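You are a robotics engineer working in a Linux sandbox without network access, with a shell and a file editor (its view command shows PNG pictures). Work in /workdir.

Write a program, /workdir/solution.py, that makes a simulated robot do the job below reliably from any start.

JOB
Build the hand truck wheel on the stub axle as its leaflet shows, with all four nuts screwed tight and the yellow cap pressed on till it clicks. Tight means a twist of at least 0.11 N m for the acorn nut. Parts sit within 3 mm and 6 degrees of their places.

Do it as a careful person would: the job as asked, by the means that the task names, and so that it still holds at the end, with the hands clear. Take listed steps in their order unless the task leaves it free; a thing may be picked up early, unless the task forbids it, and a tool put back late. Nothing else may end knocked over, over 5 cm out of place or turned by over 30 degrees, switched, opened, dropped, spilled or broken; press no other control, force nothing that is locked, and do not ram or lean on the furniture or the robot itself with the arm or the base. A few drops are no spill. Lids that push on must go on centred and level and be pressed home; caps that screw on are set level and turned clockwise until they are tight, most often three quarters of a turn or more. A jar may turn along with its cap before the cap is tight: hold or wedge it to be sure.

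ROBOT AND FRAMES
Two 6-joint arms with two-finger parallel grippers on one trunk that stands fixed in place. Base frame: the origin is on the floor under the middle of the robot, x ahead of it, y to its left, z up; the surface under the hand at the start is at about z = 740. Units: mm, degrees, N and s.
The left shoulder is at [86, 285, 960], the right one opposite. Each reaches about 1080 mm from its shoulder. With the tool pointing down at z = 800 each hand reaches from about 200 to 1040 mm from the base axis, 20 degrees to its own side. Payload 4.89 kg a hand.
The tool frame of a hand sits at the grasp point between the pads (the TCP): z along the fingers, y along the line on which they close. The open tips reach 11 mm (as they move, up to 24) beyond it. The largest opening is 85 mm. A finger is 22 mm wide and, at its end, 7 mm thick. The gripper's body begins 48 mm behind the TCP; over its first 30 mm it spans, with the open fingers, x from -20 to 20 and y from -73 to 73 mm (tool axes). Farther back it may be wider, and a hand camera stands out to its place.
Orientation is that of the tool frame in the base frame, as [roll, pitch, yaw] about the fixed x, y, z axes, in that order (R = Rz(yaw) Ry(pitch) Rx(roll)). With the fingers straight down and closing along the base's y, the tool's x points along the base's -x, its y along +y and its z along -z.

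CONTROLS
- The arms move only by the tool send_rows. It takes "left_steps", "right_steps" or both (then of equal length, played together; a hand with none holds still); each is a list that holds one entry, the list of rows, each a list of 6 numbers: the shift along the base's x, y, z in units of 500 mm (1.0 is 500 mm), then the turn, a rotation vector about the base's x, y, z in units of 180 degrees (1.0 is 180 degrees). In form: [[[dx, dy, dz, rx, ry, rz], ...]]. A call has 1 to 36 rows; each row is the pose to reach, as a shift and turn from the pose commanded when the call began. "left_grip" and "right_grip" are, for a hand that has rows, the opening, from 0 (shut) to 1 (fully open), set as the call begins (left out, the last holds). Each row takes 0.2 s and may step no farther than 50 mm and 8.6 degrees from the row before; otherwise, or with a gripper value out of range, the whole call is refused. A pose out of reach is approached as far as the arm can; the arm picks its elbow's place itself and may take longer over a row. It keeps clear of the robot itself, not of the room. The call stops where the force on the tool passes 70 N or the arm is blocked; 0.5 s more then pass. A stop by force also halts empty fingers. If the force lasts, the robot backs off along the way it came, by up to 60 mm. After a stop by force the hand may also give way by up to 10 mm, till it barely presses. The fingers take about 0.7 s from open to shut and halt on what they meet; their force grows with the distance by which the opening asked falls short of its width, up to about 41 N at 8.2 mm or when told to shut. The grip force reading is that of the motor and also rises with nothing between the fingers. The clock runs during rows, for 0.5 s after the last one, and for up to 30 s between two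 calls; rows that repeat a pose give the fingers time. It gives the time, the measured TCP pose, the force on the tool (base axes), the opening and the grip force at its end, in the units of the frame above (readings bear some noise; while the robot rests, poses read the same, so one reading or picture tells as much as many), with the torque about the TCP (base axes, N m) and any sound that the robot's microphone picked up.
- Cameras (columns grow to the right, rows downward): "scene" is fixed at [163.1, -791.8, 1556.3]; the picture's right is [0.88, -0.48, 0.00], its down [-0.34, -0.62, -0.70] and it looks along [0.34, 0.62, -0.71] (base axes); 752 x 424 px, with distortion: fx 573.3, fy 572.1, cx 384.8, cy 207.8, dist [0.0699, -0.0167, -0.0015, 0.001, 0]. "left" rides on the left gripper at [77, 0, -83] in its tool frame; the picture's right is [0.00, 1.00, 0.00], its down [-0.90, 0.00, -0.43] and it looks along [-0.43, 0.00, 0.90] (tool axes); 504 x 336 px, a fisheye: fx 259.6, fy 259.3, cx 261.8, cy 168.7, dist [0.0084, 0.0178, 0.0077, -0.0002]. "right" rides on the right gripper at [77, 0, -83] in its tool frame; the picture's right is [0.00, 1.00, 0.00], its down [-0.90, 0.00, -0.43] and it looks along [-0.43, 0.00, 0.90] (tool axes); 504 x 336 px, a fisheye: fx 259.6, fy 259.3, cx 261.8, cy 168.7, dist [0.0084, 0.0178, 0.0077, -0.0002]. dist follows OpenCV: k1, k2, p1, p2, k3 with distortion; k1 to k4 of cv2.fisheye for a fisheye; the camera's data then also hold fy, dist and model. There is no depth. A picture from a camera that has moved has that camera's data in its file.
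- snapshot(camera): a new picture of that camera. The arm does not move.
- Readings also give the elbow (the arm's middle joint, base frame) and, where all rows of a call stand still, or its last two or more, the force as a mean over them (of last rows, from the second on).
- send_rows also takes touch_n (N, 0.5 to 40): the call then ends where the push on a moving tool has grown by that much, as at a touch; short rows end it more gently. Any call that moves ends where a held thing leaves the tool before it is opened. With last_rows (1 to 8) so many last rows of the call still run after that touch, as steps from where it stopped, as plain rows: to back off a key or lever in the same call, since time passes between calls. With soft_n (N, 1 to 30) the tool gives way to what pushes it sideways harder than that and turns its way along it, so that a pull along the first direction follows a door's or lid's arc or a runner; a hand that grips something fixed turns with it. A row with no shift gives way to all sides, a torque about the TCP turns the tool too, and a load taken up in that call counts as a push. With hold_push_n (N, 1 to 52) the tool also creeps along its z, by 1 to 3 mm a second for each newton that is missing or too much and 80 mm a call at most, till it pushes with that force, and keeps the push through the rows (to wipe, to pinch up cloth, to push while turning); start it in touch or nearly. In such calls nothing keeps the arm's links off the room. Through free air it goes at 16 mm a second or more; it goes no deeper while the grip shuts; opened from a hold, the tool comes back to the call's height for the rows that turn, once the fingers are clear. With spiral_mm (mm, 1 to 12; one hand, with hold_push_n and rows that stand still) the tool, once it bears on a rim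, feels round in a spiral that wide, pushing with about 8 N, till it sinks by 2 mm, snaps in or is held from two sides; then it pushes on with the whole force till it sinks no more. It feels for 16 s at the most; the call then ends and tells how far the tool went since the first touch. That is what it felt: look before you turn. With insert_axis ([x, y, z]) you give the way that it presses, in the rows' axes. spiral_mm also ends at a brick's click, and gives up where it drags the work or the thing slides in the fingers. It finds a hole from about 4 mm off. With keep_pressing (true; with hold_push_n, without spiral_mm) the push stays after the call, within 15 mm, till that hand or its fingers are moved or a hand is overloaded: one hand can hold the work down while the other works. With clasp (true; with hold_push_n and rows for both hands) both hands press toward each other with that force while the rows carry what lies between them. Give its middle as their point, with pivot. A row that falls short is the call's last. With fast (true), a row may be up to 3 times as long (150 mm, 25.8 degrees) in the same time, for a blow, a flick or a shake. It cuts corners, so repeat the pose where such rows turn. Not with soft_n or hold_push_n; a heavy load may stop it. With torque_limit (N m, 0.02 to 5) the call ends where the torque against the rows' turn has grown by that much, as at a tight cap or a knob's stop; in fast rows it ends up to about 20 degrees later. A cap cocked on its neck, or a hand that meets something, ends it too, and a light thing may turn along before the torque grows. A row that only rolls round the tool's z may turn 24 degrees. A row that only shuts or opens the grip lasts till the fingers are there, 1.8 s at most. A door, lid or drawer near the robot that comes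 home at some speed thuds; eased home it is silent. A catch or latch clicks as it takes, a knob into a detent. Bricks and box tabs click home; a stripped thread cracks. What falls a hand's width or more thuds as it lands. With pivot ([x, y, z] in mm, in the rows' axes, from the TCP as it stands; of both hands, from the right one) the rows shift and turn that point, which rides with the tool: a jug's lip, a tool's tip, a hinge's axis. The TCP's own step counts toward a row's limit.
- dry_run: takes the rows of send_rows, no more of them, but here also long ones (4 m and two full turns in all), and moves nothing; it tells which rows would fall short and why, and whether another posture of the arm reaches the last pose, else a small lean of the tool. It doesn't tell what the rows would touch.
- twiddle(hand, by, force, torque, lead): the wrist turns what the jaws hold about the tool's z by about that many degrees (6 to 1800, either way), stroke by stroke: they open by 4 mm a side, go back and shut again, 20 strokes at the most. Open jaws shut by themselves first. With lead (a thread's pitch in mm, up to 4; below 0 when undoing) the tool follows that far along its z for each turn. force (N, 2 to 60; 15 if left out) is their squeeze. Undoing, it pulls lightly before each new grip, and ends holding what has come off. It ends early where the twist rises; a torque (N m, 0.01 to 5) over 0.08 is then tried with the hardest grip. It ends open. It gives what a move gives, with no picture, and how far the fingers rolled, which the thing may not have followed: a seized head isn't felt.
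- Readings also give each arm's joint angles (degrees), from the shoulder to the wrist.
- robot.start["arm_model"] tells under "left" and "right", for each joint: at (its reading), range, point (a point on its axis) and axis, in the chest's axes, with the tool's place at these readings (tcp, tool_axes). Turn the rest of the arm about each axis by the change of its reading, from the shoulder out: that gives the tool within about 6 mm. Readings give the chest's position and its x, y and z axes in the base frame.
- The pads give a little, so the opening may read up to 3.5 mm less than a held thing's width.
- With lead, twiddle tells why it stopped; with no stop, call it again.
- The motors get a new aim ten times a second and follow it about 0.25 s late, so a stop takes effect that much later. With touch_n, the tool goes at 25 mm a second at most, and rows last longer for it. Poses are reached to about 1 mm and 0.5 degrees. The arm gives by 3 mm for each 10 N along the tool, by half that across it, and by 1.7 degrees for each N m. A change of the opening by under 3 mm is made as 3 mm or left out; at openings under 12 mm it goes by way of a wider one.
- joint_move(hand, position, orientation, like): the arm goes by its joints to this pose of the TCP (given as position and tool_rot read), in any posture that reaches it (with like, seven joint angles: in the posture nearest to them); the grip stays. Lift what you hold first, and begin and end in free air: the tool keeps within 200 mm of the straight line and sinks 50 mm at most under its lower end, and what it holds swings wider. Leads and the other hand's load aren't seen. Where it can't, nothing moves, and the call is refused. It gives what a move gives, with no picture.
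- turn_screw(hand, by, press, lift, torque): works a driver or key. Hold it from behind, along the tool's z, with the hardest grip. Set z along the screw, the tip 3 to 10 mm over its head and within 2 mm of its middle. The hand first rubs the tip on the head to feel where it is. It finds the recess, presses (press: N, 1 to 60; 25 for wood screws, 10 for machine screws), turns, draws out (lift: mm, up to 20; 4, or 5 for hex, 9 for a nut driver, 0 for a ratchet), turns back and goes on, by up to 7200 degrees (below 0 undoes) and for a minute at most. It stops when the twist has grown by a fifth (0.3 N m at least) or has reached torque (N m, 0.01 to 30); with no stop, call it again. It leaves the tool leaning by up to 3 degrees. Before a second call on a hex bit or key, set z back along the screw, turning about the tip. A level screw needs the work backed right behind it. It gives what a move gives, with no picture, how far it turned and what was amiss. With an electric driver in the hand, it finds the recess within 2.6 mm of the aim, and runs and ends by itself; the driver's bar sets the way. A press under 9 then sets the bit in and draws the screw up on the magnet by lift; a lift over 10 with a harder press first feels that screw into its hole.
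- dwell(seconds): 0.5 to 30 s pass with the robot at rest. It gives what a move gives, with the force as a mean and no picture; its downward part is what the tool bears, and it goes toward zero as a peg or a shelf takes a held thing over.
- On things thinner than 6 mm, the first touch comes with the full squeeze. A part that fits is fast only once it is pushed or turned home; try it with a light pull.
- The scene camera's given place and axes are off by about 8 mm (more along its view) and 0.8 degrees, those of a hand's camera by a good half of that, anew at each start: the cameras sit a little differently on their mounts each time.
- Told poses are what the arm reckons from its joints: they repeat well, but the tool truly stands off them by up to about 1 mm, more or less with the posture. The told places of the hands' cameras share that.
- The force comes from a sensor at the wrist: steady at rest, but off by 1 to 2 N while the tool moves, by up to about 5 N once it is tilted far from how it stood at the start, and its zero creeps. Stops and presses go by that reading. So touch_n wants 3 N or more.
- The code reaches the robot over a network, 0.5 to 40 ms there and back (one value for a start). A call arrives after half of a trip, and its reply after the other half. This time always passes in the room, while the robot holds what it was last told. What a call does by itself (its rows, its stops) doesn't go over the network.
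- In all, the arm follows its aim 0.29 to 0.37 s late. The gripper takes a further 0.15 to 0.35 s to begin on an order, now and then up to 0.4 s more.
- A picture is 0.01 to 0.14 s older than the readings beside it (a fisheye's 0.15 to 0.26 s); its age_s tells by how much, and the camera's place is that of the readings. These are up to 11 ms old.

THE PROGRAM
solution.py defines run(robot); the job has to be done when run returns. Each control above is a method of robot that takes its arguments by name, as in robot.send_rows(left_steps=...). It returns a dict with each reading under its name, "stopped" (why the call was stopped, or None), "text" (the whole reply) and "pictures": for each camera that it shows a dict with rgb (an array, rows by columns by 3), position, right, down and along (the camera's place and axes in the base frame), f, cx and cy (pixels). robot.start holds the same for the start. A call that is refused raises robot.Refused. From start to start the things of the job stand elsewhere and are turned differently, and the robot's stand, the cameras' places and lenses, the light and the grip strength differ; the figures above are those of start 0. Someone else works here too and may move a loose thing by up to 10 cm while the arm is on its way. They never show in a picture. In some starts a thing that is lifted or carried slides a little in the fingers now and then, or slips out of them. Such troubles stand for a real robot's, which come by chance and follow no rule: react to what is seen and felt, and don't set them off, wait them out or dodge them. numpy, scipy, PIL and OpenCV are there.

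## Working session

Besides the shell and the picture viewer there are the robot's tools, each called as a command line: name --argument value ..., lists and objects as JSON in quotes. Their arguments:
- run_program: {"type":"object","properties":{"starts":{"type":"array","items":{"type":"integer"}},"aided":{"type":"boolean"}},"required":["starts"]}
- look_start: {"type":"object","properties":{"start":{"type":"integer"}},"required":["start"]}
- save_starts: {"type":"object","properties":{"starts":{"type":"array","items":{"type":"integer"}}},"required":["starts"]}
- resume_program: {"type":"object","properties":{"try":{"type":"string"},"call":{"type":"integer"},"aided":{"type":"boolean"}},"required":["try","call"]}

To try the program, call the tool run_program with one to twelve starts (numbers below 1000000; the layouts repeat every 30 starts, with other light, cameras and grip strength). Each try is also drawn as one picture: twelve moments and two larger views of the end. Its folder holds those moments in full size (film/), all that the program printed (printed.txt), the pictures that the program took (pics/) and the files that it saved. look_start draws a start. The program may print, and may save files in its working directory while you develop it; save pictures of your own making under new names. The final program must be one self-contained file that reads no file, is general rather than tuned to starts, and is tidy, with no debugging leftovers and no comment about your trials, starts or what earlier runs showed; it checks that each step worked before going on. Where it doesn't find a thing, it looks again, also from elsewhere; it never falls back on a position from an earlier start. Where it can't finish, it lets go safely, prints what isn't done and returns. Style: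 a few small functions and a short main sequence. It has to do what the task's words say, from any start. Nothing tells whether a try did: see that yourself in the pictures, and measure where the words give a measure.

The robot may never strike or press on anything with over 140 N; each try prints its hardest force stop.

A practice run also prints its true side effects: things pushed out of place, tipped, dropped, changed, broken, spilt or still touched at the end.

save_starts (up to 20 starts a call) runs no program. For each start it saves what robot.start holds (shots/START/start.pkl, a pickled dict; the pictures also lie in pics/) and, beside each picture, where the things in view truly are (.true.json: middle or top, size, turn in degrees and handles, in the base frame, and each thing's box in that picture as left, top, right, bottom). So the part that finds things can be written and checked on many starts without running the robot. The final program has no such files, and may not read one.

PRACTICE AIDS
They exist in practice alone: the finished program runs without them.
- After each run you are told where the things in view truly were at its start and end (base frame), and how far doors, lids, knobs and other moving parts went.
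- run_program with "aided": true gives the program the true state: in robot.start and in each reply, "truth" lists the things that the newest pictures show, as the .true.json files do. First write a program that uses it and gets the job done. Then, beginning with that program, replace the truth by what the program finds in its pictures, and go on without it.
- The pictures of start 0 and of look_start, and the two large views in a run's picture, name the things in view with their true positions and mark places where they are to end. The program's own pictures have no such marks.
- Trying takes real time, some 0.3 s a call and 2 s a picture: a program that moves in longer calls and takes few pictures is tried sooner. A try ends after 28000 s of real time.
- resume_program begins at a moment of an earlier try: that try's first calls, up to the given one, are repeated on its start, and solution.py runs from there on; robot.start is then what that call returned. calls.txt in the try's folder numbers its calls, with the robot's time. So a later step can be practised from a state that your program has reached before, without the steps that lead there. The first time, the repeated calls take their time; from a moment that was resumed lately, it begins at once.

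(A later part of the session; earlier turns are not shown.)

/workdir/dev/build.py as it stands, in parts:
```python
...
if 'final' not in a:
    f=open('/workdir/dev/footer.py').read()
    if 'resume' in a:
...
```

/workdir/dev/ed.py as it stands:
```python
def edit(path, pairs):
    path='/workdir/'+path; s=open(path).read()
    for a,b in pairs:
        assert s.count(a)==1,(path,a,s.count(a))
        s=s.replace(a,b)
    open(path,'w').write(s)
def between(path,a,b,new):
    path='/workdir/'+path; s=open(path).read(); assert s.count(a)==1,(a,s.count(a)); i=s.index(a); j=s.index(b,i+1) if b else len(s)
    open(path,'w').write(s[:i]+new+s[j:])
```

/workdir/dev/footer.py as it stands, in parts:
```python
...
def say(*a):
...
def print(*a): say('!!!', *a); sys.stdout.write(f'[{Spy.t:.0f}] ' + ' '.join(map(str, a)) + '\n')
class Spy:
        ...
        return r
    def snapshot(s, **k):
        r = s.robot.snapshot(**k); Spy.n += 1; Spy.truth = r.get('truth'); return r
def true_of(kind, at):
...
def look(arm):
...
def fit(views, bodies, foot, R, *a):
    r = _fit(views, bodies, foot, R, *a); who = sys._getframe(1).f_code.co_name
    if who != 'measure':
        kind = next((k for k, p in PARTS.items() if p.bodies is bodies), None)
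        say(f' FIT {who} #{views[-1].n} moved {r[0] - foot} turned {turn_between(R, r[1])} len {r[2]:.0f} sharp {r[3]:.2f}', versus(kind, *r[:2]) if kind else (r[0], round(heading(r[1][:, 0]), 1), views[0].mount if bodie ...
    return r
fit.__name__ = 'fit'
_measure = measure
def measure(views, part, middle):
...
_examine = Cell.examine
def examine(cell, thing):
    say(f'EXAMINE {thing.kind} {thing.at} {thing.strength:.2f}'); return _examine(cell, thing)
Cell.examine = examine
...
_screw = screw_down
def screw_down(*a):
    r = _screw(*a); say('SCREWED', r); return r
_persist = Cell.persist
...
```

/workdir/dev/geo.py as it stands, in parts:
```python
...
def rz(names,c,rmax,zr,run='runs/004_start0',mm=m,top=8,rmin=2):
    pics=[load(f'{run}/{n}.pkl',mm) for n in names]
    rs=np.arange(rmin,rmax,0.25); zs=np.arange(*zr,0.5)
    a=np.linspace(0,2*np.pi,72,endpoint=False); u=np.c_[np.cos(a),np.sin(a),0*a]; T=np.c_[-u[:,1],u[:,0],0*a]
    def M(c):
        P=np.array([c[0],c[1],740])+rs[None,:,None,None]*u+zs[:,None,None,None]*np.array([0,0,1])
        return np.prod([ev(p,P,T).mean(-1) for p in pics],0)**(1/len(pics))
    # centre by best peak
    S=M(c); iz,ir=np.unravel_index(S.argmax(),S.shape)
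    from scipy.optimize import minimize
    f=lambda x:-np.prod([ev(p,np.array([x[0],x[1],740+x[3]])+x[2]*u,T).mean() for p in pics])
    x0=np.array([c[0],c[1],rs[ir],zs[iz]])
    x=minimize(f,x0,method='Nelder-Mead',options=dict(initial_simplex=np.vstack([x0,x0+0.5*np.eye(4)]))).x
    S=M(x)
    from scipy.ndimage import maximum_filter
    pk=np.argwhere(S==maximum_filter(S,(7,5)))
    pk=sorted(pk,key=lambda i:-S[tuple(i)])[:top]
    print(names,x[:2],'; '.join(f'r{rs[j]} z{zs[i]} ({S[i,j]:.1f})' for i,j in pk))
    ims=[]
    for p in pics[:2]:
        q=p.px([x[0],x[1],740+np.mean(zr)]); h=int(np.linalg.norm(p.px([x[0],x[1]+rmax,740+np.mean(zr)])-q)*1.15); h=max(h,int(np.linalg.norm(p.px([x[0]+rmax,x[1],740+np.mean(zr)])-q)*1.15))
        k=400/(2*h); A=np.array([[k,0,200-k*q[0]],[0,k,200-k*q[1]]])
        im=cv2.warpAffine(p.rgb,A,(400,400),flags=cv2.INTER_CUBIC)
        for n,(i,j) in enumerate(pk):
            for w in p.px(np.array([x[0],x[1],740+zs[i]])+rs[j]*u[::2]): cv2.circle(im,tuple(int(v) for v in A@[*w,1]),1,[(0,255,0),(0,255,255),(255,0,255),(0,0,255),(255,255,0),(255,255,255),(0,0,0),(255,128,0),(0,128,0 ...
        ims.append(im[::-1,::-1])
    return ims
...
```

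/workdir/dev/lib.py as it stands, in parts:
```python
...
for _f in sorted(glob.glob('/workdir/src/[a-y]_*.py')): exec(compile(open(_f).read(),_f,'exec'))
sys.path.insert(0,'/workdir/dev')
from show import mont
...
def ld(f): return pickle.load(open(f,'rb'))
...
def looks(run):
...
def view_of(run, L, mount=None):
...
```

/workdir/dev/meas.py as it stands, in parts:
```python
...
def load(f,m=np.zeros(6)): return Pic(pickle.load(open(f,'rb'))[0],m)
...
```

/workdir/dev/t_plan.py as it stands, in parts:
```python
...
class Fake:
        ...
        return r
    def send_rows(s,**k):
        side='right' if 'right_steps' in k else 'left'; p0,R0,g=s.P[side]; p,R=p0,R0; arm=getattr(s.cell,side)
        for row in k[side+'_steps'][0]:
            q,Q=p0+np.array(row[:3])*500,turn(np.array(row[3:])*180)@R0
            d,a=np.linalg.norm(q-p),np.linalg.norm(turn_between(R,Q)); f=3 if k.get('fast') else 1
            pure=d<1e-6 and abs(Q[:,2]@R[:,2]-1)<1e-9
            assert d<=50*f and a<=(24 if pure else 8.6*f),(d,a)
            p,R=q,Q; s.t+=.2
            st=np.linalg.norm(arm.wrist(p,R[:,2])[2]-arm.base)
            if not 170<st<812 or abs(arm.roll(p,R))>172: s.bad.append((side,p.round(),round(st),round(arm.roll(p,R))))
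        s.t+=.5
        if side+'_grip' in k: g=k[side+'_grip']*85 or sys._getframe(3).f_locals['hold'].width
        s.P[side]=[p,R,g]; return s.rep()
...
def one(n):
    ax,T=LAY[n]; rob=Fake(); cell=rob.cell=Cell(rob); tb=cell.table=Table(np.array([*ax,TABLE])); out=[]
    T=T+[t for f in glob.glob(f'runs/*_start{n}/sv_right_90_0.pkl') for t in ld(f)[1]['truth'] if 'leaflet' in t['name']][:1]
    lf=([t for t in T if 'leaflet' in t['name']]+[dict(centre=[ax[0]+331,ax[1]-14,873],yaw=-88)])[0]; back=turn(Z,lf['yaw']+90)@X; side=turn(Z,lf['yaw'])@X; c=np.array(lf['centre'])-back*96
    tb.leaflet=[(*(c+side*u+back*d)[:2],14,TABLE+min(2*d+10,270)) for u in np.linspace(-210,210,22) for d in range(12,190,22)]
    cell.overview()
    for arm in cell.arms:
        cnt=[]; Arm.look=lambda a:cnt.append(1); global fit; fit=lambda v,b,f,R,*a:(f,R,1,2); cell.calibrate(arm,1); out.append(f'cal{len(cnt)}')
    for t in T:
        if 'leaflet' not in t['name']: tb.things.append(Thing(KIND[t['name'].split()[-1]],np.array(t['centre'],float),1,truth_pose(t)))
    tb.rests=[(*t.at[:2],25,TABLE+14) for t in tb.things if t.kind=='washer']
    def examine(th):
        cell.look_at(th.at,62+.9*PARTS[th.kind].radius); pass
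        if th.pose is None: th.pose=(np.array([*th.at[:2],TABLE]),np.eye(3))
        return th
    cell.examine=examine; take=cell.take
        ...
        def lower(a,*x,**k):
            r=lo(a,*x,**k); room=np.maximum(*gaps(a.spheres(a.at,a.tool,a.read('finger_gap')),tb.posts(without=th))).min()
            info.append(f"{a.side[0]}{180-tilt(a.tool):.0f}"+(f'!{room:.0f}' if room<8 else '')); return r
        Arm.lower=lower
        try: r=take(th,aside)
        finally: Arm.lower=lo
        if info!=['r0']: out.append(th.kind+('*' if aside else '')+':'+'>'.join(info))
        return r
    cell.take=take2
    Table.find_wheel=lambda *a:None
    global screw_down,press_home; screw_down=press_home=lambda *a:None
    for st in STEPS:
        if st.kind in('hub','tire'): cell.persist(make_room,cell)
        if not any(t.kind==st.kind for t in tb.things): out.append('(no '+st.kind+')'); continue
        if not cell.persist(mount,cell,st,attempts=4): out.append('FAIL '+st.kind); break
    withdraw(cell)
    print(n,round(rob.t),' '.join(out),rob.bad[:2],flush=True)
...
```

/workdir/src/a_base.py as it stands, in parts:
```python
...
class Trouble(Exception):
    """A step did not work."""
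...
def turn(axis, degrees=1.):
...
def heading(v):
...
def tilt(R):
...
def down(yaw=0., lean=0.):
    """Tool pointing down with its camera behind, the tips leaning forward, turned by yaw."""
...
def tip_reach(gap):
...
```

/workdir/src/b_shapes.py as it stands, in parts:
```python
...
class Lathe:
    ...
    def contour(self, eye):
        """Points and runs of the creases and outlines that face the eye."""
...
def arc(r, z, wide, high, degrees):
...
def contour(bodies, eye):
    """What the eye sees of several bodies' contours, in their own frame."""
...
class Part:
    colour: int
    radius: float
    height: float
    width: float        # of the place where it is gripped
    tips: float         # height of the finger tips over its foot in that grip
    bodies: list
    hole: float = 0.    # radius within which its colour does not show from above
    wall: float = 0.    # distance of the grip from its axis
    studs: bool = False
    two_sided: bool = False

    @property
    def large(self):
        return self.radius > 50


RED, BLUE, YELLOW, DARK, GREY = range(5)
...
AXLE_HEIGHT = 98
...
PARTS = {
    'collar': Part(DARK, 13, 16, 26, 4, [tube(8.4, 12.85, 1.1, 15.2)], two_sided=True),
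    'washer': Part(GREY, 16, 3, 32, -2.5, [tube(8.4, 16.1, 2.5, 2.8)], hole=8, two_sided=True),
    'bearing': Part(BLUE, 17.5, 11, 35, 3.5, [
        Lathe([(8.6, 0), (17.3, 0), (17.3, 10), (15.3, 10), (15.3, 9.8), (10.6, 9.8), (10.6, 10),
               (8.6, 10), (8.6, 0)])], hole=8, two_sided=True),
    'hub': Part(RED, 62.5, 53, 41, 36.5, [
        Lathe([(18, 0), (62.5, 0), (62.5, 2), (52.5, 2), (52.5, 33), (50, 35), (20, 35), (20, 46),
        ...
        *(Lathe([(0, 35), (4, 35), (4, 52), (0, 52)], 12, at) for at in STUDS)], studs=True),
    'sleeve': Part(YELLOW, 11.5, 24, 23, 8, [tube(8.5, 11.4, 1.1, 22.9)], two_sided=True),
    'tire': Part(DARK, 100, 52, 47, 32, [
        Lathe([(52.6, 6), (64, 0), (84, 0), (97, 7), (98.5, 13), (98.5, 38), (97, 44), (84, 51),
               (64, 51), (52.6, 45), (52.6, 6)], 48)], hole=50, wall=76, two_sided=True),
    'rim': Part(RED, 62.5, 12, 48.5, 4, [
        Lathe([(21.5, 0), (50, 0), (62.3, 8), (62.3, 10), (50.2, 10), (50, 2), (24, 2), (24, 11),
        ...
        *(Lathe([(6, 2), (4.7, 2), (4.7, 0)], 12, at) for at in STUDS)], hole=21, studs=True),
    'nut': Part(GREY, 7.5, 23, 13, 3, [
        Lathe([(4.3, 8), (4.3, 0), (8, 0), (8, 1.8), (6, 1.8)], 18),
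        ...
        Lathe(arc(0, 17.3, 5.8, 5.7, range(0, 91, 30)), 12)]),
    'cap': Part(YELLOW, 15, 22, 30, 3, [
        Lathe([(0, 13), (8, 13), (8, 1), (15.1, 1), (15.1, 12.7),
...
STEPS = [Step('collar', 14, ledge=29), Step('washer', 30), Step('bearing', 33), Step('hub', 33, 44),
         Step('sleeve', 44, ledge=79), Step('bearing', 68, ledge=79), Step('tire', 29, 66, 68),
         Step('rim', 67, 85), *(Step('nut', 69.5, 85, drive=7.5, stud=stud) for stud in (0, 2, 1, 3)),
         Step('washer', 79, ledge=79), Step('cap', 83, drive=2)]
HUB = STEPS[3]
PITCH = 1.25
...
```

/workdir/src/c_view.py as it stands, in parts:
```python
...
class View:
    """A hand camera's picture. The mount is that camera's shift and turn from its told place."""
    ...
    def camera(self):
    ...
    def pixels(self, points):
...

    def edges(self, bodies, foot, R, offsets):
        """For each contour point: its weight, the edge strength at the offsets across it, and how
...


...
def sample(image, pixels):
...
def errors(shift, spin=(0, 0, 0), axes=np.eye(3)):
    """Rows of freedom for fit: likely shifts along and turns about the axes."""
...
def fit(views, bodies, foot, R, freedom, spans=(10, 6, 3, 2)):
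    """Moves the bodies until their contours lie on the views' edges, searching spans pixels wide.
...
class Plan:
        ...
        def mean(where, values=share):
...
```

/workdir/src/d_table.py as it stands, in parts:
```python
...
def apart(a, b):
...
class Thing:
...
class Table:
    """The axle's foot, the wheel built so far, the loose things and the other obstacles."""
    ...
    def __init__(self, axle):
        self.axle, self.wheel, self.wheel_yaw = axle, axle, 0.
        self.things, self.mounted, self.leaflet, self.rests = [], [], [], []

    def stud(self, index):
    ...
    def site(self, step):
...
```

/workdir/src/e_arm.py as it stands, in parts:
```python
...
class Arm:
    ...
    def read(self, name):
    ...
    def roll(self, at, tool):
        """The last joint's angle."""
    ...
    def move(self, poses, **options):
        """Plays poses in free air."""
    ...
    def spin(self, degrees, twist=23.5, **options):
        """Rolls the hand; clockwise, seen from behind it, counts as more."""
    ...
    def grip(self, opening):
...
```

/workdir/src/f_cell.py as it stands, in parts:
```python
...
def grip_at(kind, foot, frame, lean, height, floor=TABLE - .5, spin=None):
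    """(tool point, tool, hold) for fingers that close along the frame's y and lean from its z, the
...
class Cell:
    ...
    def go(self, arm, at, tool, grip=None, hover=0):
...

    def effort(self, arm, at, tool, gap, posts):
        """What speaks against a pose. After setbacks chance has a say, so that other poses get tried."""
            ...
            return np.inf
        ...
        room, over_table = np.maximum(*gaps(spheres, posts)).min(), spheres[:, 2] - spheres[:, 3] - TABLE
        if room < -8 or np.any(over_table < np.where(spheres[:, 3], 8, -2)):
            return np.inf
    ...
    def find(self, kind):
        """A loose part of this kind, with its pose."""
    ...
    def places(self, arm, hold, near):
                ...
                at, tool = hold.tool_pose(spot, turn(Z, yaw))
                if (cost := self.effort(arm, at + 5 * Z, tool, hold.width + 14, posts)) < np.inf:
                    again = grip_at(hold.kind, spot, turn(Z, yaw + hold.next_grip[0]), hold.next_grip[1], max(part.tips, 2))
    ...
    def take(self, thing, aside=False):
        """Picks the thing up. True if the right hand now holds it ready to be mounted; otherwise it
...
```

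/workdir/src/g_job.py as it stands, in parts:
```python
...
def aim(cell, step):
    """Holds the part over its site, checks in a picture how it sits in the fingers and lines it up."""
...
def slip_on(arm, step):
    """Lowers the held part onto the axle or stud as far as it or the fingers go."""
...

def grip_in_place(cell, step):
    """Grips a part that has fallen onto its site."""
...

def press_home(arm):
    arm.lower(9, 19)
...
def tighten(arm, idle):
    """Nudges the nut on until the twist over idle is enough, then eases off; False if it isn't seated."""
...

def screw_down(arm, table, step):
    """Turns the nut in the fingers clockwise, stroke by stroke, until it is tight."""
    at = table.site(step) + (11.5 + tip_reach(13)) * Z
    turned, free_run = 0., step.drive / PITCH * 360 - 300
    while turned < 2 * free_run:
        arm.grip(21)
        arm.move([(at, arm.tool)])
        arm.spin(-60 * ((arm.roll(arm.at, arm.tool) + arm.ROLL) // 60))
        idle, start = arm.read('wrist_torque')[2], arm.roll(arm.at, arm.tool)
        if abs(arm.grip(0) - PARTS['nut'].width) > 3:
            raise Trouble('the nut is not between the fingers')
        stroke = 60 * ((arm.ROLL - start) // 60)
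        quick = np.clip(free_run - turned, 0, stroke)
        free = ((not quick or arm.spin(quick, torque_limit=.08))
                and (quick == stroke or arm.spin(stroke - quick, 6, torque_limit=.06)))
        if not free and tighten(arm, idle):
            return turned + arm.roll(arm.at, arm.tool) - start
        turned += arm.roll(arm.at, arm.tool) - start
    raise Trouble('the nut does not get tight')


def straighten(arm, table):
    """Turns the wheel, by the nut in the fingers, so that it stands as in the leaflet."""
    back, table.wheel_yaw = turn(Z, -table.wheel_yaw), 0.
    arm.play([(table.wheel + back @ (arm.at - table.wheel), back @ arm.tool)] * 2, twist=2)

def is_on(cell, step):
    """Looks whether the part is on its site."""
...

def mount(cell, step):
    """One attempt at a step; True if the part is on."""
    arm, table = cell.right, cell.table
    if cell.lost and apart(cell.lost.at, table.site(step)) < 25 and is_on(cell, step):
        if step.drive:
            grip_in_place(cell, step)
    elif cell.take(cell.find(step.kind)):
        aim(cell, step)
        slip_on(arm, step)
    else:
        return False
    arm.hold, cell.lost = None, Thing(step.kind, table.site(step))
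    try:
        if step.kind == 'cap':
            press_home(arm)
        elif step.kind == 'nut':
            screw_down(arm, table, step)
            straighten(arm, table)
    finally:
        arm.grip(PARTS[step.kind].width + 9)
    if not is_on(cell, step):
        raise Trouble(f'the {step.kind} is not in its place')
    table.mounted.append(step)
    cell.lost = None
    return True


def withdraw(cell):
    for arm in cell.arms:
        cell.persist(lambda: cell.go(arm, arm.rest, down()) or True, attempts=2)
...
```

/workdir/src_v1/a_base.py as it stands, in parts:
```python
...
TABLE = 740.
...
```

```bash
cd /workdir; cat > /tmp/e2.py <<'EOF'
import sys; sys.path.insert(0,'/workdir/dev')
from ed import *
between('src/g_job.py','def screw_down(','def straighten','''def screw_down(arm, table, step):
    """Turns the nut in the fingers clockwise, stroke by stroke, until it is down and tight."""
    at, thread = table.site(step) + (11.5 + tip_reach(13)) * Z, step.drive / PITCH * 360
    while table.turned < 2 * thread:
        arm.grip(21)
        arm.move([(at, arm.tool)])
        arm.spin(-60 * ((arm.roll(arm.at, arm.tool) + arm.ROLL) // 60))
        idle, start = arm.read('wrist_torque')[2], arm.roll(arm.at, arm.tool)
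        if abs(arm.grip(0) - PARTS['nut'].width) > 3:
            raise Trouble('the nut is not between the fingers')
        stroke = 60 * ((arm.ROLL - start) // 60)
        quick = np.clip(thread - 300 - table.turned, 0, stroke)
        free = ((not quick or arm.spin(quick, torque_limit=.08))
                and (quick == stroke or arm.spin(stroke - quick, 6, torque_limit=.06)))
        tight = not free and tighten(arm, idle)
        table.turned += arm.roll(arm.at, arm.tool) - start
        if tight and table.turned < thread - 300:
            raise Trouble('the nut binds before it is down')
        if tight:
            return
    raise Trouble('the nut does not get tight')


''')
between('src/g_job.py','def mount(','def withdraw','''def mount(cell, step):
    """One attempt at a step; True if the part is on."""
    arm, table = cell.right, cell.table
    if cell.lost and apart(cell.lost.at, table.site(step)) < 25 and is_on(cell, step):
        if step.drive:
            grip_in_place(cell, step)
    elif cell.take(cell.find(step.kind)):
        table.turned = 0.
        aim(cell, step)
        slip_on(arm, step)
    else:
        return False
    arm.hold, cell.lost = None, Thing(step.kind, table.site(step))
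    try:
        if step.kind == 'cap':
            press_home(arm)
        elif step.kind == 'nut':
            screw_down(arm, table, step)
            straighten(arm, table)
    finally:
        arm.grip(PARTS[step.kind].width + 9)
    if not step.drive and not is_on(cell, step):
        raise Trouble(f'the {step.kind} is not in its place')
    table.mounted.append(step)
    cell.lost = None
    return True


''')
edit('src/d_table.py',[("self.axle, self.wheel, self.wheel_yaw = axle, axle, 0.\n","self.axle, self.wheel, self.wheel_yaw = axle, axle, 0.\n        self.turned = 0.    # how far the nut in work has been screwed on\n")])
EOF
python3 /tmp/e2.py; cat > dev/t_on.py <<'EOF'
exec(open('/workdir/dev/lib.py').read())
# is_on on pictures with the part present (own picture) and absent (picture of the step before)
for run in sys.argv[1:]:
    Ls=[L for L in looks(run) if 'is_seated' in L['who'] or 'is_on' in L['who']]
    S=ld(f'/workdir/runs/{run}/states.pkl'); out=[]
    for i,st in enumerate(STEPS):
        after=[s for n,s in sorted(S.items()) if s['done']==i+1]; before=[s for n,s in sorted(S.items()) if s['done']==i]
        res=[]
        for ss in (after,before):
            if not ss: res.append('-'); continue
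            s=ss[0]; c=[L for L in Ls if L['n']==s['n']]
            if not c: res.append('-'); continue
            v=view_of(run,c[0]); tb=Table(s['axle']); tb.wheel,tb.wheel_yaw=s['wheel'],s['wheel_yaw']; part=PARTS[st.kind]; site=tb.site(st)
            foot,R,ln,sh=fit([v],part.bodies,site,turn(Z,tb.wheel_yaw),errors((.7,.7,2+st.drive/3),(1.5,1.5,4*part.studs)))
            rr={'collar':11,'washer':12.5,'bearing':13,'hub':45,'sleeve':10,'tire':76,'rim':56,'nut':3,'cap':6}[st.kind]
            P=foot+np.array([[(x,y,part.height-1) for x,y in arc(0,0,rr,rr,range(0,360,15))]])
            col=np.median(sample(v.colours,v.pixels(P))[0,:,part.colour])
            res.append(f'{sh:.2f}/{apart(foot,site):.0f}/{foot[2]-site[2]:.0f}/{tilt(R):.0f}/c{col:.1f}')
        if st.kind!='nut' or i==9: out.append(f'{st.kind} {res[0]} | {res[1]}')
    print(run,'\n   '.join(out))
EOF
python3 dev/t_on.py 016_start32 016_start33 016_start38 016_start41
```

```text
016_start32 collar 1.31/0/-0/1/c1.0 | -
   washer 2.00/0/0/0/c1.0 | 1.03/2/-5/1/c0.0
   bearing 1.55/0/-0/0/c1.0 | 1.16/1/-7/1/c0.0
   hub 1.77/1/-1/0/c0.0 | 0.60/1/2/2/c0.0
   sleeve 1.53/1/2/1/c0.7 | 1.18/1/-3/2/c0.0
   bearing 1.67/1/2/4/c1.0 | 1.18/1/6/1/c0.0
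   tire 2.21/1/-0/1/c1.0 | 0.90/2/-7/1/c0.0
   rim 2.02/0/1/0/c1.0 | 1.23/1/-1/4/c0.0
   nut 1.48/1/0/0/c1.0 | 1.23/1/8/1/c0.3
   washer 2.03/1/0/1/c1.0 | 1.95/1/-1/1/c0.0
   cap 2.37/0/2/0/c1.0 | 1.70/1/-3/0/c0.0
016_start33 collar 1.23/0/0/1/c1.0 | -
   washer 1.47/1/0/1/c1.0 | 0.93/2/-4/1/c0.2
   bearing 1.38/1/-0/1/c1.0 | 0.99/1/-7/1/c0.0
   hub 1.54/0/-1/0/c1.0 | 0.77/1/-5/2/c0.0
   sleeve 1.09/0/0/1/c0.8 | 1.15/1/-3/2/c0.0
   bearing 1.51/1/1/3/c1.0 | 0.98/1/5/4/c0.0
   tire 1.68/1/-1/1/c1.0 | 0.81/1/-8/1/c0.0
   rim 1.60/1/1/0/c1.0 | 1.03/1/-1/3/c0.0
   nut 1.30/1/1/0/c1.0 | 1.13/1/6/0/c0.4
   washer 1.50/0/1/1/c1.0 | 1.60/2/-2/1/c0.0
   cap 2.04/0/2/0/c1.0 | 1.78/1/-9/1/c0.0
016_start38 collar 1.44/0/0/1/c1.0 | -
   washer 2.48/1/-0/0/c1.0 | 1.14/2/-5/1/c0.0
   bearing 1.72/0/-1/1/c1.0 | 1.36/1/-7/1/c0.0
   hub 1.82/1/-0/0/c0.0 | 0.79/2/-2/2/c0.0
   sleeve 2.02/1/1/1/c0.0 | 1.44/1/-4/2/c0.0
   bearing 2.20/1/2/4/c1.0 | 1.49/0/6/1/c0.0
   tire 2.36/1/0/1/c1.0 | 0.88/1/-7/1/c0.0
   rim 2.24/1/1/0/c1.0 | 1.33/1/-2/4/c0.0
   nut 1.61/0/0/1/c1.0 | 1.36/1/9/1/c0.4
   washer 2.06/1/1/1/c1.0 | 2.16/0/-0/0/c0.0
   cap 2.58/1/2/0/c1.0 | 2.22/1/-10/0/c0.0
016_start41 collar 1.55/0/1/1/c1.0 | -
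   washer 2.25/1/1/1/c1.0 | 1.03/1/-4/0/c0.0
   bearing 2.34/1/-0/1/c1.0 | 1.31/0/-5/1/c0.0
   hub 1.76/0/-0/1/c0.0 | 0.78/1/-3/3/c0.0
   sleeve 1.33/1/0/2/c0.5 | 1.45/2/-4/3/c0.0
   bearing 1.60/1/3/4/c1.0 | 1.16/0/6/4/c0.0
   tire 2.28/1/0/1/c1.0 | 0.90/1/-7/1/c0.0
   rim 2.08/0/1/0/c1.0 | 1.23/1/-1/4/c0.0
   nut 1.47/0/1/1/c1.0 | 1.19/1/10/1/c0.3
   washer 2.15/0/1/0/c1.0 | 1.88/1/-2/1/c0.0
   cap 2.47/0/2/0/c1.0 | 1.81/0/-5/0/c0.0
```

```bash
cd /workdir; cat > /tmp/t.py <<'EOF'
exec(open('/workdir/dev/lib.py').read())
ims=[]
for run in ('016_start32','016_start38','016_start41'):
    Ls=[L for L in looks(run) if 'is_seated' in L['who']]
    for i in (3,4):
        v=view_of(run,Ls[i]); k=STEPS[i].kind
        ims.append(v.picture['rgb'][20:280,110:410]); c=v.colours
        ims.append(np.uint8(255*np.clip(c[...,0:1]*[1,0,0]+c[...,1:2]*[0,0,1]+c[...,2:3]*[1,1,0]+c[...,4:5]*[.6,.6,.6]+c[...,3:4]*[0,.4,0],0,1))[20:280,110:410])
Image.fromarray(np.vstack([np.hstack(ims[i:i+4]) for i in (0,4,8)])).save('out/a.png')
EOF
python3 /tmp/t.py
```

```text
(no output)
```

View /workdir/out/a.png

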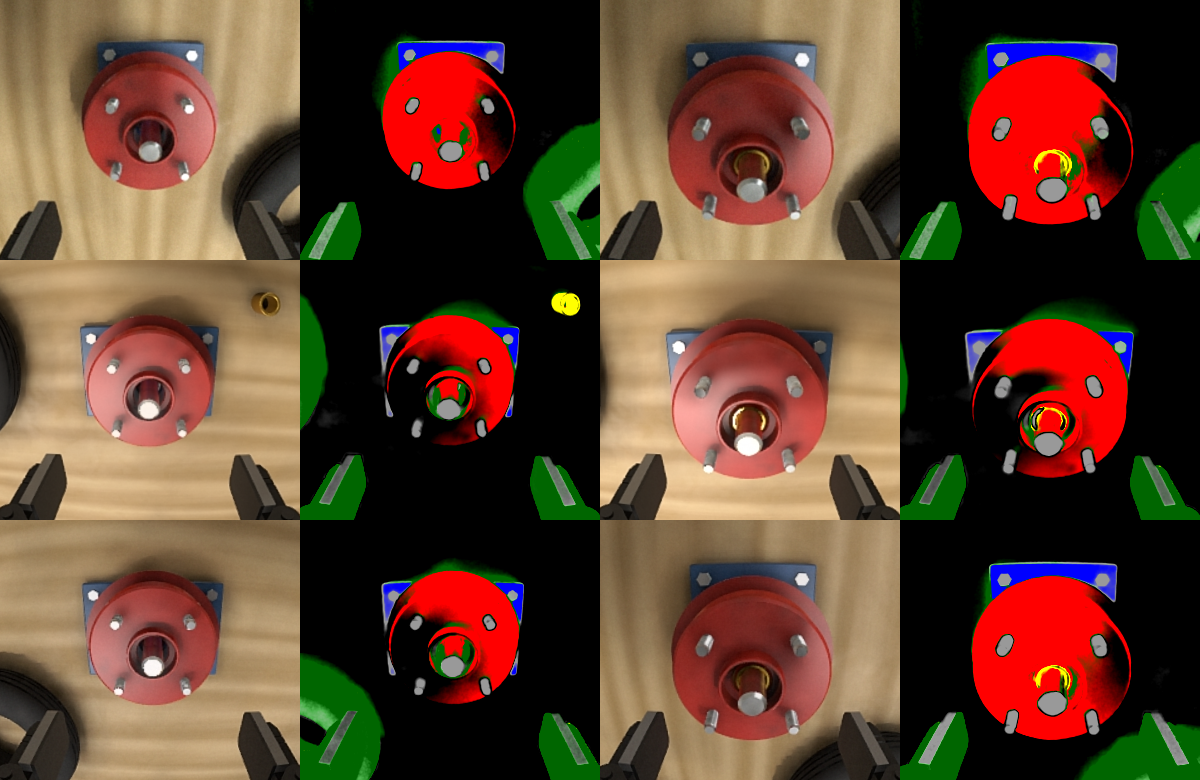

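```bash
cd /workdir; python3 - <<'EOF'
import sys; sys.path.insert(0,'/workdir/dev')
from ed import *
edit('src/c_view.py',[('''    def edges(self, bodies, foot, R, offsets):''','''    def colour_share(self, part, foot, R):
        """How much of the part's outer edge, in that pose, has its colour."""
        points = contour(part.bodies, (self.camera()[0] - foot) @ R)[0]
        outer = points[np.hypot(*points[:, :2].T) > .8 * part.radius] * [*[1 - 1.2 / part.radius] * 2, 1]
        return sample(self.colours, self.pixels(outer[None] @ R.T + foot))[0, :, part.colour].mean()

    def edges(self, bodies, foot, R, offsets):''')])
s=open('dev/t_on.py').read()
s=s.replace("col=np.median(sample(v.colours,v.pixels(P))[0,:,part.colour])","col=v.colour_share(part,foot,R)").replace("res.append(f'{sh:.2f}/{apart(foot,site):.0f}/{foot[2]-site[2]:.0f}/{tilt(R):.0f}/c{col:.1f}')","res.append(f'{col:.2f}')").replace("'\\n   '.join","'; '.join").replace("{res[0]} | {res[1]}","{res[0]}|{res[1]}")
open('dev/t_on.py','w').write(s)
EOF
python3 dev/t_on.py $(ls runs | grep 016_)
```

```text
016_start30 collar 0.75|-; washer 0.89|0.28; bearing 0.68|0.29; hub 0.74|0.00; sleeve 0.35|0.00; bearing 0.46|0.00; tire 0.83|0.07; rim 0.80|0.29; nut 0.13|0.44; washer -|-; cap -|-
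016_start31 collar 0.73|-; washer 0.95|0.23; bearing 0.50|0.14; hub 0.85|0.00; sleeve 0.19|0.00; bearing 0.41|0.00; tire 0.80|0.07; rim 1.00|0.47; nut -|0.27; washer -|-; cap -|-
016_start32 collar 0.75|-; washer 0.90|0.16; bearing 0.69|0.26; hub 0.66|0.00; sleeve 0.37|0.00; bearing 0.44|0.00; tire 0.82|0.06; rim 0.77|0.26; nut 0.16|0.43; washer 0.98|0.58; cap 0.96|0.00
016_start33 collar 0.71|-; washer 0.91|0.32; bearing 0.75|0.24; hub 0.88|0.11; sleeve 0.38|0.00; bearing 0.45|0.00; tire 0.78|0.06; rim 0.73|0.24; nut 0.13|0.48; washer 0.95|0.55; cap 0.98|0.00
016_start34 collar 0.70|-; washer 0.90|0.18; bearing 0.71|0.28; hub 0.71|0.00; sleeve 0.37|0.00; bearing 0.44|0.00; tire 0.83|0.12; rim 0.79|0.28; nut 0.33|0.39; washer -|-; cap -|-
016_start36 collar -|-; washer -|-; bearing -|-; hub -|-; sleeve -|-; bearing -|-; tire -|-; rim -|-; nut -|-; washer -|-; cap -|-
016_start37 collar 0.72|-; washer 0.92|0.16; bearing 0.75|0.26; hub 0.90|0.00; sleeve 0.38|0.00; bearing 0.46|0.00; tire 0.87|0.06; rim 0.78|0.29; nut 0.39|0.35; washer 0.92|0.28; cap 0.99|0.00
016_start38 collar 0.76|-; washer 0.93|0.20; bearing 0.74|0.13; hub 0.62|0.00; sleeve 0.12|0.00; bearing 0.38|0.00; tire 0.80|0.06; rim 0.71|0.21; nut 0.37|0.40; washer 1.00|0.40; cap 0.93|0.00
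016_start39 collar 0.73|-; washer 0.92|0.24; bearing 0.69|0.25; hub 0.85|0.00; sleeve 0.42|0.00; bearing -|0.00; tire -|-; rim -|-; nut -|-; washer -|-; cap -|-
016_start40 collar 0.74|-; washer 0.91|0.29; bearing 0.68|0.24; hub 0.70|0.00; sleeve 0.12|0.00; bearing 0.42|0.00; tire 0.81|0.06; rim 0.73|0.25; nut 0.10|0.49; washer -|-; cap -|-
016_start41 collar 0.79|-; washer 0.90|0.31; bearing 0.64|0.21; hub 0.68|0.00; sleeve 0.32|0.00; bearing 0.43|0.00; tire 0.89|0.13; rim 0.80|0.26; nut 0.35|0.39; washer 0.97|0.53; cap 0.98|0.00
016_start42 collar 0.74|-; washer 0.93|0.26; bearing 0.67|0.24; hub 0.74|0.00; sleeve 0.35|0.00; bearing 0.44|0.00; tire 0.77|0.04; rim 0.82|0.23; nut 0.27|0.44; washer -|-; cap -|-
```

```bash
cd /workdir; cat > /tmp/e3.py <<'EOF'
import sys; sys.path.insert(0,'/workdir/dev')
from ed import *
between('src/g_job.py','def grip_in_place(','def press_home','')
between('src/g_job.py','def is_on(','def mount(','''def is_on(cell, step, colour=0.):
    """Looks whether the part is on its site, with at least this much of its colour showing."""
    arm, table, part = cell.right, cell.table, PARTS[step.kind]
    height = max(TABLE + step.seat + part.height + 45 + .7 * part.radius, TABLE + AXLE_HEIGHT + 30)
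    yaw = table.wheel_yaw + 90 * round(heading(-arm.tool[:, 0]) / 90)
    cell.go(arm, np.array([*table.site(step)[:2], height]), down(yaw), 85)
    view = arm.look()
    if HUB in table.mounted:
        table.find_wheel(view, step.stud)
    site, doubt = table.site(step), errors((.7, .7, 2 + step.drive / 3), (1.5, 1.5, 4 * part.studs))
    foot, R, _, sharpness = fit([view], part.bodies, site, turn(Z, table.wheel_yaw), doubt)
    return (sharpness > .9 and view.colour_share(part, foot, R) >= colour
            and apart(foot, site) < 4 and -6 < foot[2] - site[2] < 6 + step.drive and tilt(R) < 7)


def has_fallen_on(cell, step):
    """Whether a part that was lost is on its site; if it has yet to be driven home, it is gripped there."""
    arm, table, part = cell.right, cell.table, PARTS[step.kind]
    if not cell.lost or apart(cell.lost.at, table.site(step)) > 25 or not is_on(cell, step, part.shows):
        return False
    if not step.drive:
        return True
    foot = table.site(step) + step.drive * Z
    poses = [grip_at(step.kind, foot, turn(Z, table.wheel_yaw + yaw), 0, part.tips)[:2] for yaw in (0, 90, 180, 270)]
    cell.go(arm, *min(poses, key=lambda pose: abs(arm.roll(*pose))), part.width + 12, hover=25)
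    if arm.lower(25, 6) > 21 and abs(arm.grip(0) - part.width) < 2.5:
        return True
    arm.grip(part.width + 12)
    return False


''')
edit('src/g_job.py',[('''    if cell.lost and apart(cell.lost.at, table.site(step)) < 25 and is_on(cell, step):
        if step.drive:
            grip_in_place(cell, step)
    elif cell.take(cell.find(step.kind)):
        table.turned = 0.
        aim(cell, step)
        slip_on(arm, step)
    else:
        return False
''','''    if not has_fallen_on(cell, step):
        if not cell.take(cell.find(step.kind)):
            return False
        table.turned = 0.
        aim(cell, step)
        slip_on(arm, step)
''')])
edit('src/b_shapes.py',[
("    bodies: list\n","    shows: float        # the least share of its outer edge that has its colour once it is on\n    bodies: list\n"),
("Part(DARK, 13, 16, 26, 4, [","Part(DARK, 13, 16, 26, 4, .45, ["),
("Part(GREY, 16, 3, 32, -2.5, [","Part(GREY, 16, 3, 32, -2.5, .73, ["),
("Part(BLUE, 17.5, 11, 35, 3.5, [","Part(BLUE, 17.5, 11, 35, 3.5, .33, ["),
("Part(RED, 62.5, 53, 41, 36.5, [","Part(RED, 62.5, 53, 41, 36.5, .35, ["),
("Part(YELLOW, 11.5, 24, 23, 8, [","Part(YELLOW, 11.5, 24, 23, 8, .05, ["),
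("Part(DARK, 100, 52, 47, 32, [","Part(DARK, 100, 52, 47, 32, .45, ["),
("Part(RED, 62.5, 12, 48.5, 4, [","Part(RED, 62.5, 12, 48.5, 4, .56, ["),
("Part(GREY, 7.5, 23, 13, 3, [","Part(GREY, 7.5, 23, 13, 3, 0, ["),
("Part(YELLOW, 15, 22, 30, 3, [","Part(YELLOW, 15, 22, 30, 3, .5, ["),
])
edit('dev/footer.py',[
("    def snapshot(s, **k):","""    def dry_run(s, **k):
        r = s.robot.dry_run(**k); Spy.n += 1
        if 'every row is in reach' not in r['text']: say(f'  {Spy.n} DRY', r['text'][:260].replace('\\n', ' '))
        return r
    def snapshot(s, **k):"""),
("""def examine(cell, thing):
    say(f'EXAMINE {thing.kind} {thing.at} {thing.strength:.2f}'); return _examine(cell, thing)""","""def examine(cell, thing, kind):
    say(f'EXAMINE {thing.kind} {thing.at} {thing.strength:.2f} for {kind}'); return _examine(cell, thing, kind)"""),
("    r = _screw(*a); say('SCREWED', r); return r","    _screw(*a); say('SCREWED', a[1].turned)"),
("    if who != 'measure':","    if who == 'match' and len(a[-1]) == 3 and a[-1][0] == 6: pass\n    elif who != 'measure':"),
("_measure = measure","""_fw = Table.find_wheel
def find_wheel(tb, view, *a):
    r = _fw(tb, view, *a); t = true_of('hub', tb.wheel); say(f' WHEEL #{view.n} {r} {tb.wheel} yaw {tb.wheel_yaw:.1f}', t and (t['centre'], (t['yaw'] + 45) % 90 - 45)); return r
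Table.find_wheel = find_wheel
_measure = measure"""),
])
edit('dev/t_plan.py',[
("    def send_rows(s,**k):","""    def dry_run(s,**k): return {'text':'every row is in reach'}
    def send_rows(s,**k):"""),
("def examine(th):","def examine(th,kind):"),
("Table.find_wheel=lambda *a:None","Table.find_wheel=lambda *a:True; View.colour_share=lambda *a:1"),
("global screw_down,press_home; screw_down=press_home=lambda *a:None","global screw_down,press_home,slip_on; screw_down=press_home=lambda *a:None\n    def slip_on(arm,st): arm.lower(TABLE+AXLE_HEIGHT+15-TABLE-max(st.seat+st.drive,st.ledge),7)"),
("Arm.look=lambda a:cnt.append(1)","Arm.look=lambda a:cnt.append(1) or View.__new__(View)"),
])
EOF
python3 /tmp/e3.py; head -12 runs/017_start31/calls.txt; tail -3 runs/017_start31/calls.txt; (python3 dev/t_plan.py $(seq 0 2 29) > /tmp/p0.txt 2>&1 & python3 dev/t_plan.py $(seq 1 2 29) > /tmp/p1.txt 2>&1; wait); sort -n /tmp/p0.txt /tmp/p1.txt | cut -c1-330
```

```text
1 2.9 s send_rows
2 7.2 s send_rows
3 10.0 s send_rows
4 11.5 s send_rows
5 14.8 s send_rows
6 15.8 s send_rows
7 18.3 s send_rows
8 21.0 s send_rows
9 22.5 s send_rows
10 23.4 s send_rows
11 25.1 s send_rows
12 25.9 s send_rows
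14 27.1 s send_rows
15 27.7 s send_rows
16 27.7 s dry_run
0 397 cal5 cal5 nut:r25>r65 nut:r25>r65 nut:l25>l65 nut:l25>l65 []
1 436 cal5 cal5 nut*:r0>r0 nut*:l25>l65 sleeve:r0!4 nut:r0>r0 nut:r25>r65 nut:r25>r65 nut:l25>l65 []
2 412 cal6 cal5 bearing:r0!8 nut:r25>r65!-3 nut:r25>r65!-4 nut:r25>r65 nut:l25>l65 cap:r30>r30 [('right', array([ 956., -500.,  927.]), 817, -104), ('right', array([ 956., -500.,  927.]), 817, -104)]
3 453 cal5 cal5 collar:l0>l0 cap*:r0>r0 nut:r25>r65!-4 nut:l25>l65 nut:r0>r0 nut:r25>r65 nut:l25>l65 []
4 450 cal6 cal5 nut*:r0>r0 cap*:r0>r0 nut:r25>r65!3 nut:r0>r0 nut:r25>r65 nut:r25>r65 nut:l15>l15 nut:r25>r65!3 []
5 398 cal5 cal5 nut:r25>r65 nut:r25>r65 nut:l25>l65 nut:l25>l65 []
6 397 cal5 cal5 bearing:r0!6 sleeve:r0!7 nut:r25>r65 nut:r25>r65 nut:l25>l65 nut:l25>l65 []
7 433 cal5 cal5 nut*:r25>r65 cap*:r0>r0 tire:l0>l0 nut:r25>r65!-3 nut:l25>l65 nut:r25>r65 [('right', array([ 411., -143.,  839.]), 160, 131), ('right', array([ 406., -143.,  837.]), 148, 129)]
8 417 cal5 cal6 nut*:r0>r0 nut:r25>r65 nut:l25>l65 nut:r25>r65 nut:l25>l65 []
9 440 cal5 cal5 nut*:r25>r65 nut:l25>l65 nut:l0>l0 nut:r25>r65!4 nut:l25>l65 cap:r15>r15 []
10 419 cal5 cal5 nut:r25>r65 nut:l25>l65 nut:r25>r65 nut:l0>l0 nut:r25>r65 []
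11 402 cal5 cal5 nut*:r25>r65 nut:r25>r65!-1 nut:r15>r15 nut:r25>r65 nut:r25>r65 []
12 465 cal6 cal5 cap*:r0>r0 sleeve:r15>r15 nut:r0>r0 nut:r25>r65!-14 nut:r0>r0 nut:r25>r65!2 nut:l25>l65 nut:r0>r0 nut:r25>r65 []
13 399 cal5 cal5 nut:r25>r65 nut:l25>l65 nut:r25>r65!-1 nut:r25>r65!-1 cap:r0!6 []
14 449 cal5 cal6 nut*:r0>r0 nut:r0>r0 nut:r25>r65 nut:l0>l0 nut:r25>r65 nut:r25>r65 nut:l25>l65 []
15 421 cal5 cal5 cap*:r0>r0 nut:r25>r65 nut:l25>l65 nut:l25>l65 nut:l25>l65 []
16 412 cal5 cal5 collar:r15>r15 nut:r25>r65!-5 nut:l25>l65 nut:r25>r65!0 nut:r25>r65 []
17 439 cal5 cal5 nut*:r25>r65 nut:l25>l65 nut:l30>l30 nut:r25>r65!4 nut:l25>l65 cap:r30>r30 []
18 426 cal5 cal5 nut:r25>r65!4 nut:l25>l65 nut:l15>l15 nut:r25>r65!4 nut:l25>l65 []
19 415 cal5 cal5 nut:r25>r65 nut:r15>r15 nut:r25>r65 nut:r25>r65 nut:r25>r65 washer:r19>r30 []
20 400 cal5 cal6 nut*:r25>r65!4 nut:r25>r65!-6 nut:l25>l65 nut:l25>l65 []
21 446 cal5 cal6 nut*:r0>r0 nut:r25>r65 nut:l0>l0 nut:r25>r65!-6 nut:l25>l65 nut:l25>l65 []
22 447 cal5 cal6 cap*:r0>r0 nut:l25>l65 nut:l25>l65 nut:l0>l0 nut:r25>r65!-6 nut:l25>l65 []
23 458 cal5 cal5 nut:r0>r0 nut:r25>r65 nut:l0>l0 nut:r25>r65!-6 nut:l25>l65 nut:l15>l15 nut:r25>r65!-6 []
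24 399 cal6 cal5 cap*:r0>r0 nut:r25>r65!-2 nut:r25>r65 nut:r25>r65 nut:r25>r65 washer:r49 []
25 415 cal5 cal6 nut:r25>r65 nut:r25>r65 nut:l25>l65 nut:l0>l0 nut:r25>r65 []
26 405 cal5 cal5 nut:r15>r15 nut:r25>r65!4 nut:r25>r65 nut:r25>r65!4 nut:l25>l65 []
27 400 cal5 cal5 nut*:r25>r65 nut:r0>r0 nut:r25>r65!7 nut:r25>r65 nut:l25>l65 []
28 429 cal5 cal5 nut*:r0>r0 cap*:r0>r0 nut:r25>r65 nut:r25>r65 nut:r0>r0 nut:r25>r65 nut:l25>l65 []
29 426 cal5 cal5 nut*:l25>l65 nut:r25>r65 nut:l25>l65 nut:l0>l0 nut:r25>r65!4 FAIL cap []
```

```bash
cd /workdir; V=1 python3 dev/t_plan.py 29 2>&1 | cut -c1-300; python3 - <<'EOF'
import pickle
L=pickle.load(open('/workdir/out/layouts.pkl','rb'))
for n in (29,2,17,9): print(n,L[n][0],[(t['name'],t['centre']) for t in L[n][1] if 'cap' in t['name'] or 'leaf' in t['name']])
EOF
```

```text
there is no way to grip the cap
there is no way to grip the cap
there is no way to grip the cap
there is no way to grip the cap
29 426 cal5 cal5 nut*:l25>l65 nut:r25>r65 nut:l25>l65 nut:l0>l0 nut:r25>r65!4 FAIL cap []
29 [ 615 -150] [('axle cap', [922.0, -376.0, 751.0])]
2 [ 715 -200] [('axle cap', [1042.0, -518.0, 751.0])]
17 [ 715 -100] [('axle cap', [1018.0, -401.0, 751.0])]
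9 [ 715 -100] [('axle cap', [1015.0, -389.0, 751.0])]
```

```bash
cd /workdir; python3 - <<'EOF'
import sys; sys.path.insert(0,'/workdir/dev')
from ed import *
edit('src/f_cell.py',[
("def effort(self, arm, at, tool, gap, posts):","def effort(self, arm, at, tool, gap, posts, least_room=-8):"),
("if room < -8 or","if room < least_room or"),
("self.effort(arm, at + 5 * Z, tool, hold.width + 14, posts)) < np.inf","self.effort(arm, at + 5 * Z, tool, hold.width + 14, posts, 8)) < np.inf"),
])
EOF
(python3 dev/t_plan.py $(seq 0 2 29) > /tmp/p0.txt 2>&1 & python3 dev/t_plan.py $(seq 1 2 29) > /tmp/p1.txt 2>&1; wait); sort -n /tmp/p0.txt /tmp/p1.txt | cut -c1-230 | grep -E "FAIL|!-|!0|!1|\(|Error"; python3 dev/build.py
```

```text
2 411 cal6 cal5 bearing:r0!8 nut:r25>r65 nut:r25>r65 nut:r25>r65 nut:l25>l65 cap:r30>r30 [('right', array([ 956., -500.,  927.]), 817, -104), ('right', array([ 956., -500.,  927.]), 817, -104)]
7 432 cal5 cal5 nut*:r25>r65 cap*:r0>r0 tire:l0>l0 nut:r25>r65 nut:l25>l65 nut:r25>r65 [('right', array([ 411., -143.,  839.]), 160, 131), ('right', array([ 406., -143.,  837.]), 148, 129)]
29 427 cal5 cal5 nut*:l25>l65 nut:r25>r65 nut:l25>l65 nut:l0>l0 nut:r25>r65 FAIL cap []
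1309 lines
```

run_program --starts '[59,54]' --aided true

```text
start 59: the program ran to its end; ended at 1260 s after 862 calls; force stops 0; side effects: none; picture: runs/018_start59/film.png
truly, at the start (base frame, mm): axle collar middle [521.0, -166.0, 748.0], turned -104.0 degrees; axle washer middle [780.0, -328.0, 755.0], turned -90.0 degrees; ball bearing middle [378.0, -249.0, 745.0], turned 97.0 degrees; wheel hub middle [599.0, -324.0, 766.0], turned -63.0 degrees; spacer sleeve middle [412.0, -129.0, 752.0], turned 168.0 degrees; ball bearing middle [737.0, -498.0, 745.0], turned -146.0 degrees; foam tire middle [467.0, 51.0, 766.0], turned -9.0 degrees; rim plate middle [525.0, -535.0, 746.0], turned -83.0 degrees; axle washer middle [776.0, -397.0, 755.0], turned -95.0 degrees; acorn nut middle [858.0, 213.0, 747.0], turned 47.0 degrees; acorn nut middle [808.0, 235.0, 747.0], turned -109.0 degrees; acorn nut middle [647.0, 26.0, 747.0], turned 128.0 degrees; acorn nut middle [565.0, 253.0, 747.0], turned -121.0 degrees; axle cap middle [922.0, -376.0, 751.0], turned -162.0 degrees
truly, at the end (base frame, mm): wheel hub middle [615.0, -150.0, 799.0], turned -4.0 degrees; ball bearing middle [615.0, -150.0, 814.0], turned -124.0 degrees; foam tire middle [615.0, -150.0, 795.0], turned -59.0 degrees; rim plate middle [615.0, -149.0, 813.0], turned -4.0 degrees; axle washer middle [615.0, -150.0, 821.0], turned -35.0 degrees; acorn nut middle [640.0, -178.0, 821.0], turned -139.0 degrees; acorn nut middle [591.0, -121.0, 821.0], turned 70.0 degrees; acorn nut middle [644.0, -125.0, 821.0], turned -48.0 degrees; acorn nut middle [587.0, -174.0, 821.0], turned -136.0 degrees; axle cap middle [404.0, -149.0, 751.0], turned -13.0 degrees
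[239] the bearing slipped out of the fingers
[494] the nut slipped out of the fingers
[646] the fingers missed the nut
[658] the nut slipped out of the fingers
[678] the fingers missed the nut
[691] the nut slipped out of the fingers
[724] the fingers missed the nut
[1134] the cap slipped out of the fingers
[1146] there is no way to grip the cap
[1150] there is no way to grip the cap
[1156] there is no way to grip the cap
[1160] there is no way to grip the cap
[1166] there is no way to grip the cap
[1184] the cap slipped out of the fingers
[1196] there is no way to grip the cap
[1201] there is no way to grip the cap
[1206] there is no way to grip the cap
[1211] there is no way to grip the cap
[1215] there is no way to grip the cap
[1249] the cap does not go on
[1260] Not done: cap

start 54: the program ran to its end; ended at 1201 s after 737 calls; force stops 0; side effects: none; picture: runs/018_start54/film.png
truly, at the start (base frame, mm): axle collar middle [455.0, -167.0, 748.0], turned -128.0 degrees; axle washer middle [730.0, -378.0, 755.0], turned -90.0 degrees; ball bearing middle [658.0, -527.0, 745.0], turned -111.0 degrees; wheel hub middle [524.0, -445.0, 766.0], turned -108.0 degrees; spacer sleeve middle [377.0, -285.0, 752.0], turned 166.0 degrees; ball bearing middle [705.0, -603.0, 745.0], turned -162.0 degrees; foam tire middle [572.0, 2.0, 766.0], turned -177.0 degrees; rim plate middle [473.0, -649.0, 746.0], turned 67.0 degrees; axle washer middle [721.0, -446.0, 753.0], turned -87.0 degrees; acorn nut middle [490.0, 219.0, 747.0], turned 173.0 degrees; acorn nut middle [539.0, 172.0, 747.0], turned 168.0 degrees; acorn nut middle [376.0, 166.0, 747.0], turned -33.0 degrees; acorn nut middle [738.0, 73.0, 747.0], turned -113.0 degrees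; axle cap middle [679.0, -239.0, 751.0], turned 74.0 degrees; wheel leaflet middle [889.0, -200.0, 873.0], turned -90.0 degrees
truly, at the end (base frame, mm): wheel hub middle [565.0, -199.0, 799.0], turned -91.0 degrees; ball bearing middle [565.0, -200.0, 814.0], turned -151.0 degrees; foam tire middle [566.0, -199.0, 795.0], turned -179.0 degrees; rim plate middle [565.0, -199.0, 813.0], turned 88.0 degrees; axle washer middle [565.0, -199.0, 821.0], turned 23.0 degrees; acorn nut middle [591.0, -227.0, 821.0], turned -139.0 degrees; acorn nut middle [537.0, -226.0, 821.0], turned -73.0 degrees; acorn nut middle [539.0, -172.0, 821.0], turned -15.0 degrees; acorn nut middle [592.0, -173.0, 821.0], turned 164.0 degrees; axle cap middle [565.0, -200.0, 834.0], turned 41.0 degrees; filter cover middle [540.0, 710.0, 773.0], turned -90.0 degrees
[111] the collar does not go on
[148] the collar does not go on
[184] the collar does not go on
[357] no sleeve found
[1124] the fingers missed the washer
[1201] The wheel is built.
```

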